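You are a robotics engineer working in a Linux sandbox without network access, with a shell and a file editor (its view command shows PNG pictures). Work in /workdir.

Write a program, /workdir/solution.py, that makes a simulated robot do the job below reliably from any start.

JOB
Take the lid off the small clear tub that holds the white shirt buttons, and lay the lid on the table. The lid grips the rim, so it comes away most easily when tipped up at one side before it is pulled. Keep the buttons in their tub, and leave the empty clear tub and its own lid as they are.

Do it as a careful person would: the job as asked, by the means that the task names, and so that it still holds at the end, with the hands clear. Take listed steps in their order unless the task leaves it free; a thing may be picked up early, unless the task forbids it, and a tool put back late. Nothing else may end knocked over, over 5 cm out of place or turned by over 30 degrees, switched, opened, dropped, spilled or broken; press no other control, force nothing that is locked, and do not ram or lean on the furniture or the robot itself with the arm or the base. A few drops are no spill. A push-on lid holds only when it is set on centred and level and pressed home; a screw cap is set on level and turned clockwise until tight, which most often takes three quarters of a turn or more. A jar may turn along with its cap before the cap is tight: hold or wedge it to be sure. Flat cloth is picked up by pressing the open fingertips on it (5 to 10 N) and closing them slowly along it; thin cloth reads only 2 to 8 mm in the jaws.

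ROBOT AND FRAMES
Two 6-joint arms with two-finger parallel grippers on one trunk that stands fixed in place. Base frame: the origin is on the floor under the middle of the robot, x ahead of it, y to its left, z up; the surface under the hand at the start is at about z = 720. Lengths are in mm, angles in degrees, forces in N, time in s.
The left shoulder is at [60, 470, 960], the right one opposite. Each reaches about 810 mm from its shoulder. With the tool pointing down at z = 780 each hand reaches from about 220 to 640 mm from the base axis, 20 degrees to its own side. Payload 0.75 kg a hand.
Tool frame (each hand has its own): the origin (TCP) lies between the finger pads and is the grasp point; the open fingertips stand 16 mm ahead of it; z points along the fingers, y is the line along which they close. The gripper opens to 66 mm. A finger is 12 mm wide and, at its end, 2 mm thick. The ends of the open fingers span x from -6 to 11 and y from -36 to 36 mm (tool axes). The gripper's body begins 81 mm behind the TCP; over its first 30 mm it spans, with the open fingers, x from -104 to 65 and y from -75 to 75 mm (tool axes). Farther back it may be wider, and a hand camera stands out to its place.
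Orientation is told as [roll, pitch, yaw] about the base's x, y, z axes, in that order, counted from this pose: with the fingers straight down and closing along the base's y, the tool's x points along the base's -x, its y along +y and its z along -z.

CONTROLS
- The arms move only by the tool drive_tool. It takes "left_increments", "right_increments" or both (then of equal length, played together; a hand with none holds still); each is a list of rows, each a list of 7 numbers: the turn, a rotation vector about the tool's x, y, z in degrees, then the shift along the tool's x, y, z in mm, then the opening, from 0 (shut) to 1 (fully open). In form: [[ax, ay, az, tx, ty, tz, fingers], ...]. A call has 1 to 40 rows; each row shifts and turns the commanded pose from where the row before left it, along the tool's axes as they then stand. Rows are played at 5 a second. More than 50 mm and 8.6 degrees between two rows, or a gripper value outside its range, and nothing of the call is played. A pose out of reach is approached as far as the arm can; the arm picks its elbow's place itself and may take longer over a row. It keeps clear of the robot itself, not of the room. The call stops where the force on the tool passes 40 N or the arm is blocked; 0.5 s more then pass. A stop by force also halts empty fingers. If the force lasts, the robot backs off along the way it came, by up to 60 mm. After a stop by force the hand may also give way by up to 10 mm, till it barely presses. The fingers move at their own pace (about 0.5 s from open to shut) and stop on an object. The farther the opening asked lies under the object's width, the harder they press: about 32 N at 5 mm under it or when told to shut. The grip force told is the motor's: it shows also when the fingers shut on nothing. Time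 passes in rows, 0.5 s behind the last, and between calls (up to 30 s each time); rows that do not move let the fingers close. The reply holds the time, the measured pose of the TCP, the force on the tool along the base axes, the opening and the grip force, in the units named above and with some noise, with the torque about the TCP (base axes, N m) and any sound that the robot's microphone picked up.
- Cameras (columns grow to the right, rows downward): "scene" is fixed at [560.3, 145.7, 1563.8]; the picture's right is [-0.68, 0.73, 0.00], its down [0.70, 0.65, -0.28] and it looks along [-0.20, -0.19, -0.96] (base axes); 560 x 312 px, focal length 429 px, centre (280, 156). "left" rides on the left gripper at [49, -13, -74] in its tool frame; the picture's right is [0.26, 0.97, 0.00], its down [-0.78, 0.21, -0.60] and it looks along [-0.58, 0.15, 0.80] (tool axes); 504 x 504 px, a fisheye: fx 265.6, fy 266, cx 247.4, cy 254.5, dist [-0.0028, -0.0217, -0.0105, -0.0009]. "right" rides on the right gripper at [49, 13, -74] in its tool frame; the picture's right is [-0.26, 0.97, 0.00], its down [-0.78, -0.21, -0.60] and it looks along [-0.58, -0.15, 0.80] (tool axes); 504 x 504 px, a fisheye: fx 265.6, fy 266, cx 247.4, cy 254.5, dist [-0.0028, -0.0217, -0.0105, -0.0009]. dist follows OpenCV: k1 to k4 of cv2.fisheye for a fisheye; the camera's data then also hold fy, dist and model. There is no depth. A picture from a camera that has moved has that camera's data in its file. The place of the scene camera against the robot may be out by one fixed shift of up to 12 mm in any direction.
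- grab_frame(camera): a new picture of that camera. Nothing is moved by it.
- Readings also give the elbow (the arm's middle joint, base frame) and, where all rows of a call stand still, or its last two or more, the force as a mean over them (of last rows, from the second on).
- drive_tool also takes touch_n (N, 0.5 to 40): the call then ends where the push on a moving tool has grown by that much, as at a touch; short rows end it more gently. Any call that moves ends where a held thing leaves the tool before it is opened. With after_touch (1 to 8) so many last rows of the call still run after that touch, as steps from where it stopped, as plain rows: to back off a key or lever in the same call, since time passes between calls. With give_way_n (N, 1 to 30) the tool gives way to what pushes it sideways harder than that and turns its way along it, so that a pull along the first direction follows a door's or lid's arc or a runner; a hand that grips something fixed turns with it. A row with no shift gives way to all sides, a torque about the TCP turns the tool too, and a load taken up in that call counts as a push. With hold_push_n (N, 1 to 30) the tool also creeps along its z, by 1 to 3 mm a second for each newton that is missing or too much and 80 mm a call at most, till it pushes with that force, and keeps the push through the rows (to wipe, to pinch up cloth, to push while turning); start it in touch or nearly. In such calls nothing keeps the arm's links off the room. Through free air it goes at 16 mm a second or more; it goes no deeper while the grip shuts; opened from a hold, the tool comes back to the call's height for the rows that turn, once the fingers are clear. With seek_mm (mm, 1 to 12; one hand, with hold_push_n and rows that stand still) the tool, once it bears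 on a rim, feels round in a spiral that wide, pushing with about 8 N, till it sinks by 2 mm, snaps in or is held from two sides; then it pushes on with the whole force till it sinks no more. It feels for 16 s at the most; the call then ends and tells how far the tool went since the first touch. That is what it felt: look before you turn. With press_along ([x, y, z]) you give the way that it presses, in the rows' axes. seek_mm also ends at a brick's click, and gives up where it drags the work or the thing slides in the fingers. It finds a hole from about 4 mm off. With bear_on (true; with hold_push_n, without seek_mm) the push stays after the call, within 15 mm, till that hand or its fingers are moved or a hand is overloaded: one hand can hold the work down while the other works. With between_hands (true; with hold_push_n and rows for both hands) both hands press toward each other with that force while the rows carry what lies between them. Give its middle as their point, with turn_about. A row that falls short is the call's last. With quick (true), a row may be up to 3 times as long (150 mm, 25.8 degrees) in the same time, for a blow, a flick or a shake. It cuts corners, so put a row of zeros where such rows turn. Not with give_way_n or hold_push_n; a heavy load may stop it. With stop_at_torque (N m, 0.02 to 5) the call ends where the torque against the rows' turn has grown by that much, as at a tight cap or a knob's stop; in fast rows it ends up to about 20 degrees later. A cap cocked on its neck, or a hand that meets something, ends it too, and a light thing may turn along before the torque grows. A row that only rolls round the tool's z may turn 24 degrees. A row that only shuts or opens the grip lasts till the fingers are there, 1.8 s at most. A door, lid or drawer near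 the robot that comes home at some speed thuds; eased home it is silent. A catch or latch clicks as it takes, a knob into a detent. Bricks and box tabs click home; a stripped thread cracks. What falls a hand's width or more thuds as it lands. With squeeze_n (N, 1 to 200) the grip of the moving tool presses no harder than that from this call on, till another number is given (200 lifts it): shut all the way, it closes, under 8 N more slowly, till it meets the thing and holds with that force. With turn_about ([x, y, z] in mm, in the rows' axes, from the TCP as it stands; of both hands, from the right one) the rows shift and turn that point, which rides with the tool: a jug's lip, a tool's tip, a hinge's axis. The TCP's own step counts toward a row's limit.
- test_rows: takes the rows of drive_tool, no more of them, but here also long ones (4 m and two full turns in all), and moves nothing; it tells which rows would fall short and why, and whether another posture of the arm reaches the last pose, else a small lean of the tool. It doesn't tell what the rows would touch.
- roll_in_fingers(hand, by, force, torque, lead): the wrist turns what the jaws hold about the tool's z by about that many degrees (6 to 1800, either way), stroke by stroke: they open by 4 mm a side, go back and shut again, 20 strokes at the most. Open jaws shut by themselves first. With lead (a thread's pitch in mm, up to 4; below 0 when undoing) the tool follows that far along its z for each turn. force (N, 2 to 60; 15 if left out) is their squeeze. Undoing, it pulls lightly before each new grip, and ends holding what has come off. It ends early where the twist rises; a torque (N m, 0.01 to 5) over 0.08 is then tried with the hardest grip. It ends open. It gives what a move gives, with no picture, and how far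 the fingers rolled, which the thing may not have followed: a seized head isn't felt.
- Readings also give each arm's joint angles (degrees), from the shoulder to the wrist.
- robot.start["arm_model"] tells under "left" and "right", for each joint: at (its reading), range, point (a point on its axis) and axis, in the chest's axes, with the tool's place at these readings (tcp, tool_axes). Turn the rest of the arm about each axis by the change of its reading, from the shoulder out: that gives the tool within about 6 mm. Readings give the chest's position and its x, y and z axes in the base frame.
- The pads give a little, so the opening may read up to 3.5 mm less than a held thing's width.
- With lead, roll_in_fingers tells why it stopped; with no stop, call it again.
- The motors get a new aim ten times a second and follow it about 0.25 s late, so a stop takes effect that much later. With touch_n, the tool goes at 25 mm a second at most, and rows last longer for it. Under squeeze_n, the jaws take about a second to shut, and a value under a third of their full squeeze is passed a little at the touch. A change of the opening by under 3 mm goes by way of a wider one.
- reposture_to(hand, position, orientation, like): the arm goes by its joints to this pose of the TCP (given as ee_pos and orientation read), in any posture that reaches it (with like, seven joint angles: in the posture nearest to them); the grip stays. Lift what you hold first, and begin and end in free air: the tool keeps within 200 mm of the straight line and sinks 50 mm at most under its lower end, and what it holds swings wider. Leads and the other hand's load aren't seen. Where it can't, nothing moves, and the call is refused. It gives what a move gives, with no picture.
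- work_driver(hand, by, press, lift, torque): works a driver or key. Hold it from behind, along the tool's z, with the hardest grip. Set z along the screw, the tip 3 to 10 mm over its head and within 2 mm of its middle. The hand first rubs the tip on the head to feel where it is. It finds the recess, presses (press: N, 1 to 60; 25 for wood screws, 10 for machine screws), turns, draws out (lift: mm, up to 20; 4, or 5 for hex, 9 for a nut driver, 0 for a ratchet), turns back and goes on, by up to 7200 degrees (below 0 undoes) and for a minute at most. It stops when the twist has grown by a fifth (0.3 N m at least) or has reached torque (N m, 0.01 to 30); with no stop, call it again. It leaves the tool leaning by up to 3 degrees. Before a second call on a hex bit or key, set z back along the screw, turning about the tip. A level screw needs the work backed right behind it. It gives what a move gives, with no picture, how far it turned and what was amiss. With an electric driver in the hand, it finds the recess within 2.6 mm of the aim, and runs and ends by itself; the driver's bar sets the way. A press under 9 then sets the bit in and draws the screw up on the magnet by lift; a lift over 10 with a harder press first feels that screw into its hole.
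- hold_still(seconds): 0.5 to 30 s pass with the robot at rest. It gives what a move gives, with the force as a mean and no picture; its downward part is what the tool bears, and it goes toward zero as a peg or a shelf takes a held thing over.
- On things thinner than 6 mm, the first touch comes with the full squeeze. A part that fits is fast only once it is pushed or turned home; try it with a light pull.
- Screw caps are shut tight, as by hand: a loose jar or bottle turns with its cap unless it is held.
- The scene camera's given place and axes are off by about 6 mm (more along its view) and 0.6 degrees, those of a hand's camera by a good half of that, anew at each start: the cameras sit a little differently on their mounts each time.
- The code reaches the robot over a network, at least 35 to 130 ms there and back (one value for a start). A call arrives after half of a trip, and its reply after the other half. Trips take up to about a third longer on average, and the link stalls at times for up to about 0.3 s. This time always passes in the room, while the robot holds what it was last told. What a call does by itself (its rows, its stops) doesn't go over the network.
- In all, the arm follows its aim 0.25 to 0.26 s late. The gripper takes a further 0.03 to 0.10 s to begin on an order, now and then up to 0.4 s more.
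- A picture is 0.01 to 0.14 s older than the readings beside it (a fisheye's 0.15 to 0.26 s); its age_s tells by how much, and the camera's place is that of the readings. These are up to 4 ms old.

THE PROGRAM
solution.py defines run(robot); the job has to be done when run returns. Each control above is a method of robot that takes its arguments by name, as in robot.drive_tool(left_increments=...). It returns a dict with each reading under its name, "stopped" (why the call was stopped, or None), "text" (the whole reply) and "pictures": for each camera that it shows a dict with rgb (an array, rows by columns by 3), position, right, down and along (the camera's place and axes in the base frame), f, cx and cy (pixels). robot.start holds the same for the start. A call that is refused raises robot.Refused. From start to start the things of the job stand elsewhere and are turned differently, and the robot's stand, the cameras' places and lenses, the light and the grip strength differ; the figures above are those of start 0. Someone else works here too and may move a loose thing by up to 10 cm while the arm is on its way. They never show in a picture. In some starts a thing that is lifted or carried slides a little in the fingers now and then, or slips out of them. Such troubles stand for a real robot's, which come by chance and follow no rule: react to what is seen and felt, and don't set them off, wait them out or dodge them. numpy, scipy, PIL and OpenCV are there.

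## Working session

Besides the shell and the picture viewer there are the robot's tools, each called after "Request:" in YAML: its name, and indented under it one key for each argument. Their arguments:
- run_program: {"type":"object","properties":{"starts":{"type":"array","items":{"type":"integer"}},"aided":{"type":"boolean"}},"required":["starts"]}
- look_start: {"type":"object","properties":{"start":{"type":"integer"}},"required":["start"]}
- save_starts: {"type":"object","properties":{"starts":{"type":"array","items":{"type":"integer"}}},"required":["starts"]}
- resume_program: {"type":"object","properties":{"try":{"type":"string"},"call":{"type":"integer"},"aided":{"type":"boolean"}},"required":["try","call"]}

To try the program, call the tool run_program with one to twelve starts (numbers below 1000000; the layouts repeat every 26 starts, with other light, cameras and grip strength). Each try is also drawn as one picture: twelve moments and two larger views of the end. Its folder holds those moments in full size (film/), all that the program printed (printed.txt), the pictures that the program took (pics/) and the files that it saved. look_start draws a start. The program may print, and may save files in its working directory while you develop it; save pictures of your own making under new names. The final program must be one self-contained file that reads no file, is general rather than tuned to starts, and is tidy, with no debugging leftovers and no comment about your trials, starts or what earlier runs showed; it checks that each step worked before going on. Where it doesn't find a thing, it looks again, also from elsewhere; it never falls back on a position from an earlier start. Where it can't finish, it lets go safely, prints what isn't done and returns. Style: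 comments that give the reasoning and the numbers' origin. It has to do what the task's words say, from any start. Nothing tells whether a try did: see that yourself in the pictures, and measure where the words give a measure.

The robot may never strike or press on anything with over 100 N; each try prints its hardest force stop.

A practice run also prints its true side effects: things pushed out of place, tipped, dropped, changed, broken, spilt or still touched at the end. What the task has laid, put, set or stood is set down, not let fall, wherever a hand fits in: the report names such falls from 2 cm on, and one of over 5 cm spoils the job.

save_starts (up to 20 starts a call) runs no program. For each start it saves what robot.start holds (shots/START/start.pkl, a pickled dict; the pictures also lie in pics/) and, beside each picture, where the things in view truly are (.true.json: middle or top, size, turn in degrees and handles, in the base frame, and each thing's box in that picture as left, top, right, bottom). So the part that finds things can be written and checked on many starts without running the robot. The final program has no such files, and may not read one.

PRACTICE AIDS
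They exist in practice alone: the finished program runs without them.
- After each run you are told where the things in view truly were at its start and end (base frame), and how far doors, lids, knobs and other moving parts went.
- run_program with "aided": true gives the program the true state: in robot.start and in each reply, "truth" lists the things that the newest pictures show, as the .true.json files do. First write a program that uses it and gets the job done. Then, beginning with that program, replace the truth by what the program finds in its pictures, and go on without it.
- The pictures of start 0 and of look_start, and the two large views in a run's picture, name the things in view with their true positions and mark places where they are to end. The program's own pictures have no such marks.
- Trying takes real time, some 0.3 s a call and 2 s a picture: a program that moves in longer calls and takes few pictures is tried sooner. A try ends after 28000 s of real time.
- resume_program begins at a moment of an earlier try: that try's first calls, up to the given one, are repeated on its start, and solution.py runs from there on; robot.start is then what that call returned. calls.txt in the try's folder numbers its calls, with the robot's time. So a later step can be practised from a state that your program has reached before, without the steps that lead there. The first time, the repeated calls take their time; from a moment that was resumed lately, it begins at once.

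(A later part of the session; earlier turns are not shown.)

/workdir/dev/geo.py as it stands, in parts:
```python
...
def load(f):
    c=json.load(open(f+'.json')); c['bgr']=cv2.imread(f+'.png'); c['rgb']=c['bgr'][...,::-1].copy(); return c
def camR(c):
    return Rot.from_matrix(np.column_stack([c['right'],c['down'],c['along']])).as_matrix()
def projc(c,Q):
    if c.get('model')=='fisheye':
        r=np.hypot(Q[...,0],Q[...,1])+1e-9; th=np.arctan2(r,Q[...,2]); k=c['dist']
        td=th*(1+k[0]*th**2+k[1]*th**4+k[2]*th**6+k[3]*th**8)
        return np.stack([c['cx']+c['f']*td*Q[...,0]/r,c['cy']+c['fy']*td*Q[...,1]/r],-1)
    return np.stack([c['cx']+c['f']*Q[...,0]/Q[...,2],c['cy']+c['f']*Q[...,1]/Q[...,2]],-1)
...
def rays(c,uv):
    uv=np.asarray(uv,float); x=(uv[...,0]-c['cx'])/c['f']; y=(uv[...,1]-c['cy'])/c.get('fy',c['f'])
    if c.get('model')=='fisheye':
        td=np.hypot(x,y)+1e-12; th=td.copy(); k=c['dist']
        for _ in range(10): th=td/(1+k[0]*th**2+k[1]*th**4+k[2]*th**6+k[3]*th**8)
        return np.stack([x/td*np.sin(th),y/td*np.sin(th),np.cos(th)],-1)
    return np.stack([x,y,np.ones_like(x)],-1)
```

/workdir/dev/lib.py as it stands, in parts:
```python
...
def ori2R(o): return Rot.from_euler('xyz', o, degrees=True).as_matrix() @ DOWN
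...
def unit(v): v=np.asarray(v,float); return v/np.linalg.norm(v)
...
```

View /workdir/pics/a.png

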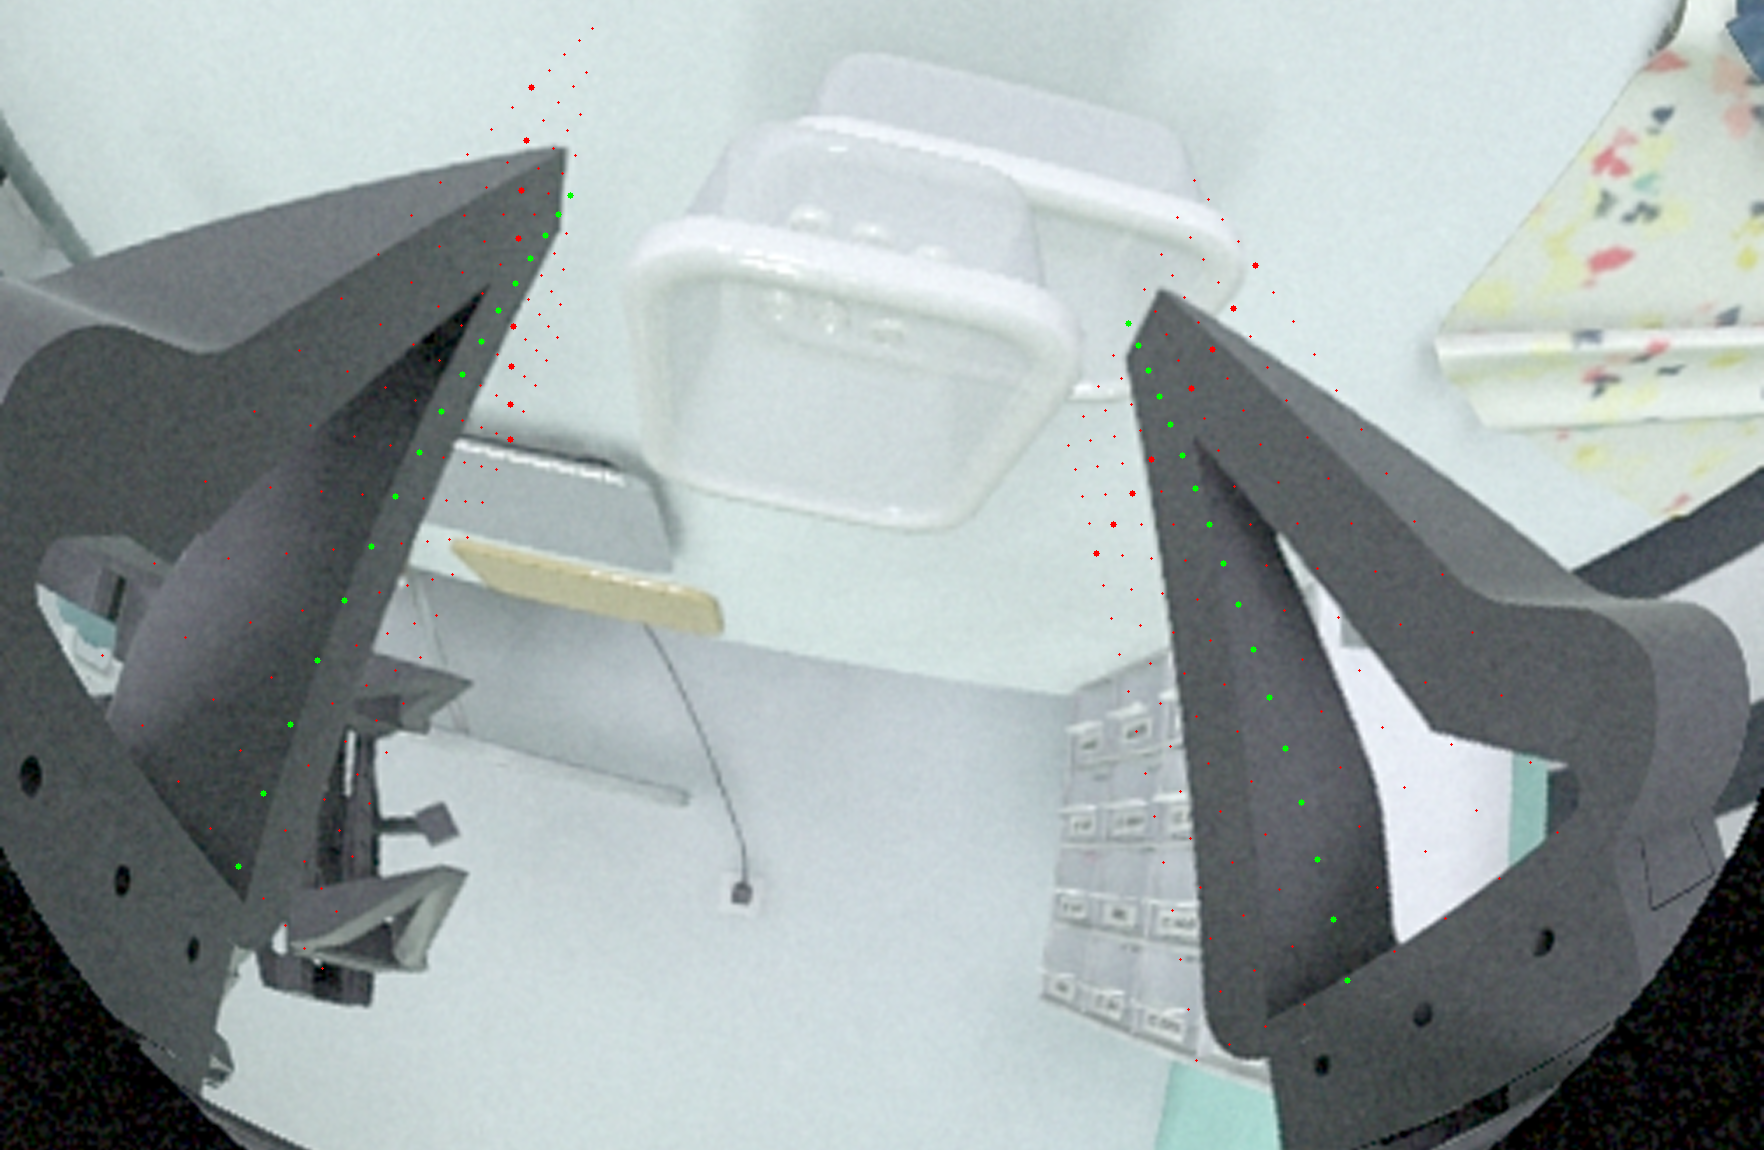

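```bash
cd /workdir; cat > /tmp/g.py <<'E'
import sys,re; sys.path.insert(0,'dev')
from geo import *; from lib import *
from scipy.ndimage import map_coordinates, gaussian_filter
np.set_printoptions(suppress=True,linewidth=200,precision=1)
def line(g,a,b):
    a=np.array(a,float);b=np.array(b,float);t=unit(b-a);n=np.array([-t[1],t[0]]);pts=[]
    for u in np.linspace(.2,.8,12):
        s=np.arange(-14,14,.25);P=a+u*(b-a)+s[:,None]*n;v=map_coordinates(g,P.T[::-1],order=1);d=np.abs(np.gradient(v));k=np.argmax(d);w=d*(np.abs(s-s[k])<2);pts.append((P*w[:,None]).sum(0)/w.sum())
    l=cv2.fitLine(np.array(pts,np.float32),cv2.DIST_L1,0,.01,.01).ravel();return np.cross([l[2],l[3],1],[l[2]+l[0],l[3]+l[1],1])
G={'left':[[(110,195),(163,185),(161,208),(125,283)],[(375,255),(331,227),(322,244),(335,330)]],
   'right':[[(120,255),(163,227),(172,244),(160,330)],[(385,195),(333,184),(334,208),(369,283)]]}
out={}
for h in G:
  rows=[]
  for s in range(40):
    st=pickle.load(open(f'shots/{s}/start.pkl','rb')); c=st['pictures'][h]; R=ori2R(st[h+'_orientation']); o=R.T@(c['position']-st[h+'_ee_pos']); Rc=R.T@camR(c)
    g=gaussian_filter(np.minimum(c['rgb'].mean(2),120),1.0); row=[];px=[]
    for side,P in zip((-1,1),G[h]):
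        P=[np.array(p,float) for p in P]
        for it in range(3):
            L=[line(g,P[i],P[i+1]) for i in range(3)]
            for i in (1,2): x=np.cross(L[i-1],L[i]); P[i]=x[:2]/x[2]
            for i,l in ((0,L[0]),(3,L[2])): P[i]=P[i]-l[:2]*(l@[*P[i],1])/(l[:2]@l[:2])
        for p in P:
            d=Rc@rays(c,p); X=o+d*(side*34-o[1])/d[1]; row+=[X[0],X[2]]
        px+=list(P[1])
    rows.append(row+px+list(o))
  rows=np.array(rows); print(h); print(rows[:12]); print(np.median(rows,0)); print(1.48*np.median(np.abs(rows-np.median(rows,0)),0))
E
python3 /tmp/g.py
```

```text
left
[[ 24.4 -28.8   8.2  15.3  -1.8  15.2  -5.8 -23.   19.  -17.8   7.5  16.2  -2.6  16.5 -10.3 -22.7 161.4 183.8 331.3 224.6  49.1 -12.1 -73.9]
 [ 21.2 -29.1   1.8  21.2  -9.1  24.  -12.7 -18.4  15.1 -16.6   3.9  16.7  -6.6  16.9 -13.7 -21.  165.8 190.7 330.3 229.4  48.  -12.9 -73.7]
 [ 25.2 -30.3   6.5  21.1  -3.5  20.7  -7.1 -22.   18.6 -16.6   8.4  15.3  -2.   21.1 -10.6 -22.2 166.9 182.8 334.7 224.5  49.1 -12.8 -73.7]
 [ 22.8 -31.3   1.   24.5  -9.2  25.3 -12.6 -18.3  15.1 -15.7   2.4  21.1  -7.4  20.9 -15.3 -19.3 170.1 190.8 327.6 228.9  48.5 -13.7 -74. ]
 [ 29.4 -32.7  15.5  12.    6.7  12.1   1.5 -29.9  22.2 -16.6   9.3  28.8   3.4  20.9  -9.7 -23.  164.3 166.7 328.5 205.8  48.1 -13.2 -73.7]
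 [ 24.6 -30.8  -1.4  37.6 -14.   41.6 -15.3 -15.4  18.2 -16.2   7.   18.   -2.2  17.7 -11.  -21.7 175.2 185.3 332.2 224.4  49.2 -13.3 -73.7]
 [ 28.1 -32.5   9.5  23.7  -0.2  23.2  -4.8 -24.8  21.5 -16.5  24.9 -29.2   7.8  34.7  -7.6 -24.6 171.2 171.5 410.7 258.7  48.  -13.5 -73.7]
 [ 26.9 -30.2   9.6  20.5  -0.3  21.   -5.7 -23.7  21.5 -16.9  11.8  14.7   2.4  15.9  -6.3 -25.3 166.8 173.4 338.7 216.2  48.2 -12.5 -73.4]
 [ 27.1 -32.5  12.2  11.5   2.2  12.1  -2.5 -26.8  19.6 -15.4  10.4  14.9   0.1  15.4  -8.  -23.8 164.4 176.1 339.8 219.9  48.3 -13.5 -73.6]
 [ 24.  -30.9   3.8  22.3  -5.5  22.2  -9.3 -20.7  16.  -16.    3.1  23.2  -8.2  23.6 -15.1 -19.3 168.3 187.2 326.1 225.2  48.7 -13.4 -73.8]
 [ 28.5 -32.3  18.   -1.5  10.1  -1.2   6.  -33.1  19.  -16.1   6.7  23.5  -4.6  25.2 -13.8 -20.2 153.3 175.4 329.  217.8  48.9 -13.6 -73.7]
 [ 26.2 -31.9  12.6   6.3   2.9   6.8  -0.8 -27.8  18.4 -15.7   9.   13.5  -1.3  13.4  -8.8 -23.4 159.4 181.  338.6 224.7  48.4 -13.5 -73.6]]
[ 25.2 -30.8   nan   nan   nan   nan  -8.4 -21.7   nan   nan   nan   nan   nan   nan  -9.8 -22.9   nan   nan   nan   nan  48.5 -13.2 -73.7]
[1.8 1.6 nan nan nan nan 5.6 4.8 nan nan nan nan nan nan 3.8 2.  nan nan nan nan 0.7 0.5 0.1]
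right
[[ 18.8 -15.7   8.7  16.   -1.9  15.7  -9.  -22.8  25.7 -31.   10.4  11.7   0.5  11.7  -3.2 -25.2 158.9 223.2 332.7 181.9  48.6  13.3 -73.3]
 [ 16.5 -16.7   7.   12.4  -2.1  12.1  -9.7 -23.3  21.8 -29.2  -2.5  33.3 -14.5  34.9 -17.2 -14.4 159.1 229.4 323.  188.7  48.1  12.7 -73.7]
 [ 18.8 -16.7   9.   16.1  -1.7  16.9  -9.2 -23.1  25.3 -30.5   7.2  19.7  -3.1  18.7  -6.9 -22.4 160.  222.  328.7 181.6  48.8  12.9 -73.7]
 [ 20.7 -16.8  11.   15.1   2.   15.   -6.8 -24.6  25.4 -29.5  -0.7  44.2 -12.9  42.9 -15.3 -15.  157.7 218.5 317.9 177.8  48.6  12.5 -73.3]
 [ 16.4 -17.    3.3  23.9  -6.9  23.7 -16.  -19.3  23.9 -29.6   7.   16.7  -2.8  18.   -6.2 -23.2 170.3 222.6 331.6 183.4  48.3  12.5 -73.7]
 [ 18.7 -16.7  10.8   8.7   1.7   8.5  -5.8 -25.2  23.5 -29.4   1.8  27.3 -10.3  28.2 -13.2 -16.8 153.1 227.8 325.8 187.1  49.   12.7 -73.6]
 [ 16.5 -16.6   2.5  26.8  -8.7  26.4 -16.9 -18.5  24.5 -29.8   9.9  10.7   1.   12.6  -3.3 -25.6 172.1 220.9 335.2 182.1  48.1  12.6 -73.4]
 [ 20.1 -16.7   8.9  20.6  -1.4  20.7 -10.5 -22.6  26.9 -30.5  13.8   8.2   4.7   9.6  -0.  -28.3 162.5 215.2 335.9 174.2  48.1  12.6 -73.4]
 [ 19.8 -17.3  10.1  13.9  -0.1  13.7  -8.3 -24.1  25.9 -29.5  14.1   4.2   4.3   5.9   0.6 -28.3 158.3 220.8 340.9 178.2  48.4  12.4 -73.5]
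 [ 17.3 -16.9   6.3  17.5  -4.   17.6 -11.8 -21.5  23.3 -29.3   3.6  23.3  -7.1  24.5 -10.5 -19.2 164.2 225.6 328.  186.5  48.8  12.6 -73.7]
 [ 14.4 -16.2   1.8  18.7  -7.5  18.8 -15.3 -19.1  20.7 -28.5   0.   22.2 -10.5  23.9 -13.8 -16.6 168.2 233.1 328.8 195.2  48.9  12.7 -73.5]
 [ 18.2 -16.5   7.   19.5  -2.7  19.  -11.1 -22.1  24.5 -30.4   4.8  23.2  -5.4  25.8 -10.  -19.9 163.6 221.  326.8 183.3  48.5  13.1 -73.6]]
[ 18.5 -16.6   7.4  17.2  -2.3  17.3 -10.5 -22.6  25.2 -30.2   nan   nan   nan   nan  -7.  -22.4 161.2 221.8   nan   nan  48.5  12.7 -73.6]
[2.1 0.3 2.9 5.7 3.2 5.8 3.3 2.  2.3 1.  nan nan nan nan 7.  6.  5.1 6.8 nan nan 0.3 0.3 0.2]/tmp/g.py:8: RuntimeWarning: invalid value encountered in divide
  s=np.arange(-14,14,.25);P=a+u*(b-a)+s[:,None]*n;v=map_coordinates(g,P.T[::-1],order=1);d=np.abs(np.gradient(v));k=np.argmax(d);w=d*(np.abs(s-s[k])<2);pts.append((P*w[:,None]).sum(0)/w.sum())
/tmp/g.py:22: RuntimeWarning: invalid value encountered in divide
  for i in (1,2): x=np.cross(L[i-1],L[i]); P[i]=x[:2]/x[2]
/tmp/g.py:23: RuntimeWarning: invalid value encountered in divide
  for i,l in ((0,L[0]),(3,L[2])): P[i]=P[i]-l[:2]*(l@[*P[i],1])/(l[:2]@l[:2])
```

```bash
cd /workdir; cat > /tmp/h.py <<'E'
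import sys,re; sys.path.insert(0,'dev')
from geo import *; from lib import *
from scipy.ndimage import map_coordinates, gaussian_filter
from scipy.optimize import least_squares
from scipy.sparse import lil_matrix
np.set_printoptions(suppress=True,linewidth=200,precision=2)
V=[]
for h in ('left','right'):
  for s in range(40):
    st=pickle.load(open(f'shots/{s}/start.pkl','rb')); c=st['pictures'][h]; R=ori2R(st[h+'_orientation']); o=R.T@(c['position']-st[h+'_ee_pos']); Rc=R.T@camR(c)
    V.append((c,o,Rc,gaussian_filter(c['rgb'].mean(2),1.0)))
def edges(m):
    A=np.array([m[0],m[1],-20]);B=np.array([m[2],m[7],16]);B2=np.array([m[2],34,16]);C=np.array([m[3],34,16]);D=np.array([m[4],m[5],-25]); C2=np.array([m[6],34,16])
    E=[]
    for sg in (1,-1):
        for a,b in ((A,B),(B2,C),(C2,D)):
            a=a*[1,sg,1];b=b*[1,sg,1]
            if sg<0:a,b=b,a
            E.append(a+np.linspace(.15,.85,8)[:,None]*(b-a))
    return np.array(E)
def pix(v,m,t):
    c,o,Rc,g=v; U=projc(c,(edges(m)-o-t[:3])@(Rot.from_rotvec(t[3:],degrees=True).as_matrix()@Rc)); T=np.gradient(U,axis=1);T/=np.linalg.norm(T,axis=-1,keepdims=True)
    return U.reshape(-1,2),np.stack([-T[...,1],T[...,0]],-1).reshape(-1,2)
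m=np.array([19,40,7.3,-2.4,-11,35,-2.4,34.5]); Ts=np.zeros((len(V),6))
for i,v in enumerate(V):
    best=-1e9
    U,N=pix(v,m,Ts[i]); Jx=[pix(v,m,np.eye(6)[k])[0]-U for k in range(3)]
    G=np.stack(np.meshgrid(*[np.arange(-7,7.1,.7)]*3),-1).reshape(-1,3); P=U+np.einsum('gk,knd->gnd',G,np.array(Jx))
    f=lambda P:map_coordinates(np.log(v[3]+10),np.moveaxis(P,-1,0)[::-1],order=0)
    sc=np.clip(f(P+2*N)-f(P-2*N),-.5,.5).mean(1); Ts[i,:3]=G[np.argmax(np.abs(sc))]
    if i<3: print(sc[np.argmax(np.abs(sc))])
for it in range(4):
    obs=[]
    for v,t in zip(V,Ts):
        U,N=pix(v,m,t); s=np.arange(-5,5,.1); P=U[:,None]+s[:,None]*N[:,None]; d=np.abs(np.gradient(map_coordinates(v[3],np.moveaxis(P,-1,0)[::-1],order=3),axis=1)); obs.append((P[np.arange(len(U)),d.argmax(1)],N))
    def res(x):
        r=[]
        for i,v in enumerate(V):
            t=x[8+6*i:14+6*i]; r+=[((pix(v,x[:8],t)[0]-obs[i][0])*obs[i][1]).sum(1)/.5,t[:3]/2.,t[3:]/.25]
        return np.concatenate(r)
    S=lil_matrix((54*len(V),8+6*len(V)));S[:,:8]=1
    for i in range(len(V)): S[54*i:54*i+54,8+6*i:14+6*i]=1
    r=least_squares(res,np.r_[m,Ts.ravel()],jac_sparsity=S,loss='soft_l1',f_scale=2,max_nfev=12); m=r.x[:8];Ts=r.x[8:].reshape(-1,6)
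    print(m,Ts.mean(0),Ts.std(0),np.median(np.abs(r.fun))*.5)
print(r.fun.reshape(len(V),-1)[:,:48].mean(0).reshape(6,8)*.5); print(Ts[:6])
E
python3 /tmp/h.py
```

```text
0.48392804529571315
0.49755790997176863
0.47842234515296117
[ 16.31  47.79   7.69  -2.51 -15.91  37.33  -2.67  35.36] [ 0.85  0.03 -3.3   0.01 -0.03  0.01] [3.16 2.36 3.51 0.15 0.12 0.25] 0.10355264938307869
[ 14.26  50.76   6.72  10.03 -17.55  37.71  -3.49  36.02] [ 0.04  0.05 -3.18  0.01 -0.02  0.01] [3.17 2.41 3.56 0.14 0.13 0.3 ] 0.09923713037973891
[ 14.27  51.04   6.71  28.31 -17.39  37.53  -3.72  36.48] [-0.01  0.02 -2.52  0.01 -0.03 -0.  ] [3.14 2.34 3.58 0.24 0.22 0.34] 0.3401574500323795
[ 13.78  53.02   6.6   44.4  -18.05  37.83  -3.78  37.22] [ 0.    0.02 -2.11  0.03 -0.04 -0.01] [3.19 2.43 3.69 0.26 0.27 0.36] 0.3953272573300214
[[-0.08 -0.04 -0.11 -0.03 -0.13 -0.22 -0.12 -0.02]
 [-0.4   0.92  0.1  -0.22  0.32  0.08 -0.47 -0.1 ]
 [ 0.   -0.11 -0.13 -0.17  0.   -0.01 -0.15 -0.09]
 [-0.01  0.04  0.04  0.06 -0.01  0.08  0.05 -0.05]
 [ 0.14 -0.14 -0.37  0.28  0.42  0.07  0.5   0.56]
 [ 0.05  0.03  0.05  0.06  0.04  0.06  0.07  0.06]]
[[-0.54 -0.2   0.72  0.36 -0.09 -0.25]
 [ 4.73 -1.32 -1.64 -0.27 -0.24  0.1 ]
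 [-0.19 -0.27 -4.67 -0.41  0.65  0.42]
 [ 4.9  -0.16 -5.4  -0.07  0.31  0.45]
 [-4.98  1.94 -1.79  0.28 -0.41 -0.02]
 [ 2.67 -2.46 -6.38  0.27 -0.19 -0.01]]
```

```bash
cd /workdir; python3 - <<'E'
s=open('/tmp/h.py').read()
s=s.replace("A=np.array([m[0],m[1],-20]);B=np.array([m[2],m[7],16]);B2=np.array([m[2],34,16]);C=np.array([m[3],34,16]);D=np.array([m[4],m[5],-25]); C2=np.array([m[6],34,16])",
"A=np.array([m[0],m[1],-20]);B=np.array([m[2],m[6],16]);B2=B;C=np.array([m[3],m[6],m[7]]);D=np.array([m[4],m[5],-40]); C2=C")
s=s.replace("m=np.array([19,40,7.3,-2.4,-11,35,-2.4,34.5])","m=np.array([16,48,7.3,-2.4,-16,36,34.5,16])")
s=s.replace("t[:3]/2.,t[3:]/.25","t[:3]/3.,t[3:]/.3").replace("max_nfev=12","max_nfev=25,x_scale='jac'")
open('/tmp/h.py','w').write(s)
E
python3 /tmp/h.py
```

```text
0.4773736326264913
0.48653782901831105
0.46557289204350033
[ 16.19  48.56   8.94  -1.44 -19.53  37.21  32.74  16.2 ] [ 0.05  0.    0.29  0.01 -0.   -0.  ] [3.03 2.32 3.26 0.18 0.14 0.32] 0.10910371143138022
[ 16.07  48.71   9.    -1.36 -20.19  37.55  32.72  16.2 ] [ 0.06  0.01  0.37  0.02  0.   -0.  ] [3.02 2.35 3.28 0.19 0.16 0.34] 0.1068368275962753
[ 16.08  48.67   9.    -1.35 -20.21  37.55  32.72  16.2 ] [ 0.05  0.01  0.38  0.02  0.   -0.  ] [3.01 2.35 3.28 0.19 0.16 0.35] 0.1046859258412309
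[ 16.06  48.73   9.01  -1.35 -20.23  37.56  32.71  16.2 ] [ 0.05  0.01  0.39  0.01  0.   -0.  ] [3.02 2.35 3.28 0.19 0.16 0.35] 0.10345856166669887
[[-0.03 -0.01 -0.15 -0.28 -0.17 -0.13  0.06  0.06]
 [-0.1   0.09  0.13  0.11 -0.15 -0.19 -0.2  -0.09]
 [-0.06 -0.12 -0.08  0.02 -0.15 -0.15 -0.11 -0.16]
 [-0.06  0.    0.01  0.02 -0.04  0.02 -0.02 -0.1 ]
 [-0.07 -0.02  0.01  0.04  0.04 -0.01 -0.07  0.07]
 [ 0.01  0.03  0.01 -0.    0.02 -0.01 -0.02 -0.03]]
[[-0.24  0.71  2.88  0.08 -0.12  0.07]
 [ 4.76 -0.51  0.51 -0.03 -0.3   0.03]
 [ 0.07 -0.05 -0.01  0.05  0.07 -0.13]
 [ 5.09  0.15 -3.05  0.06  0.1   0.15]
 [-4.62  1.84  0.32  0.   -0.23 -0.23]
 [ 2.61 -1.77 -4.45  0.37 -0.05 -0.09]]
```

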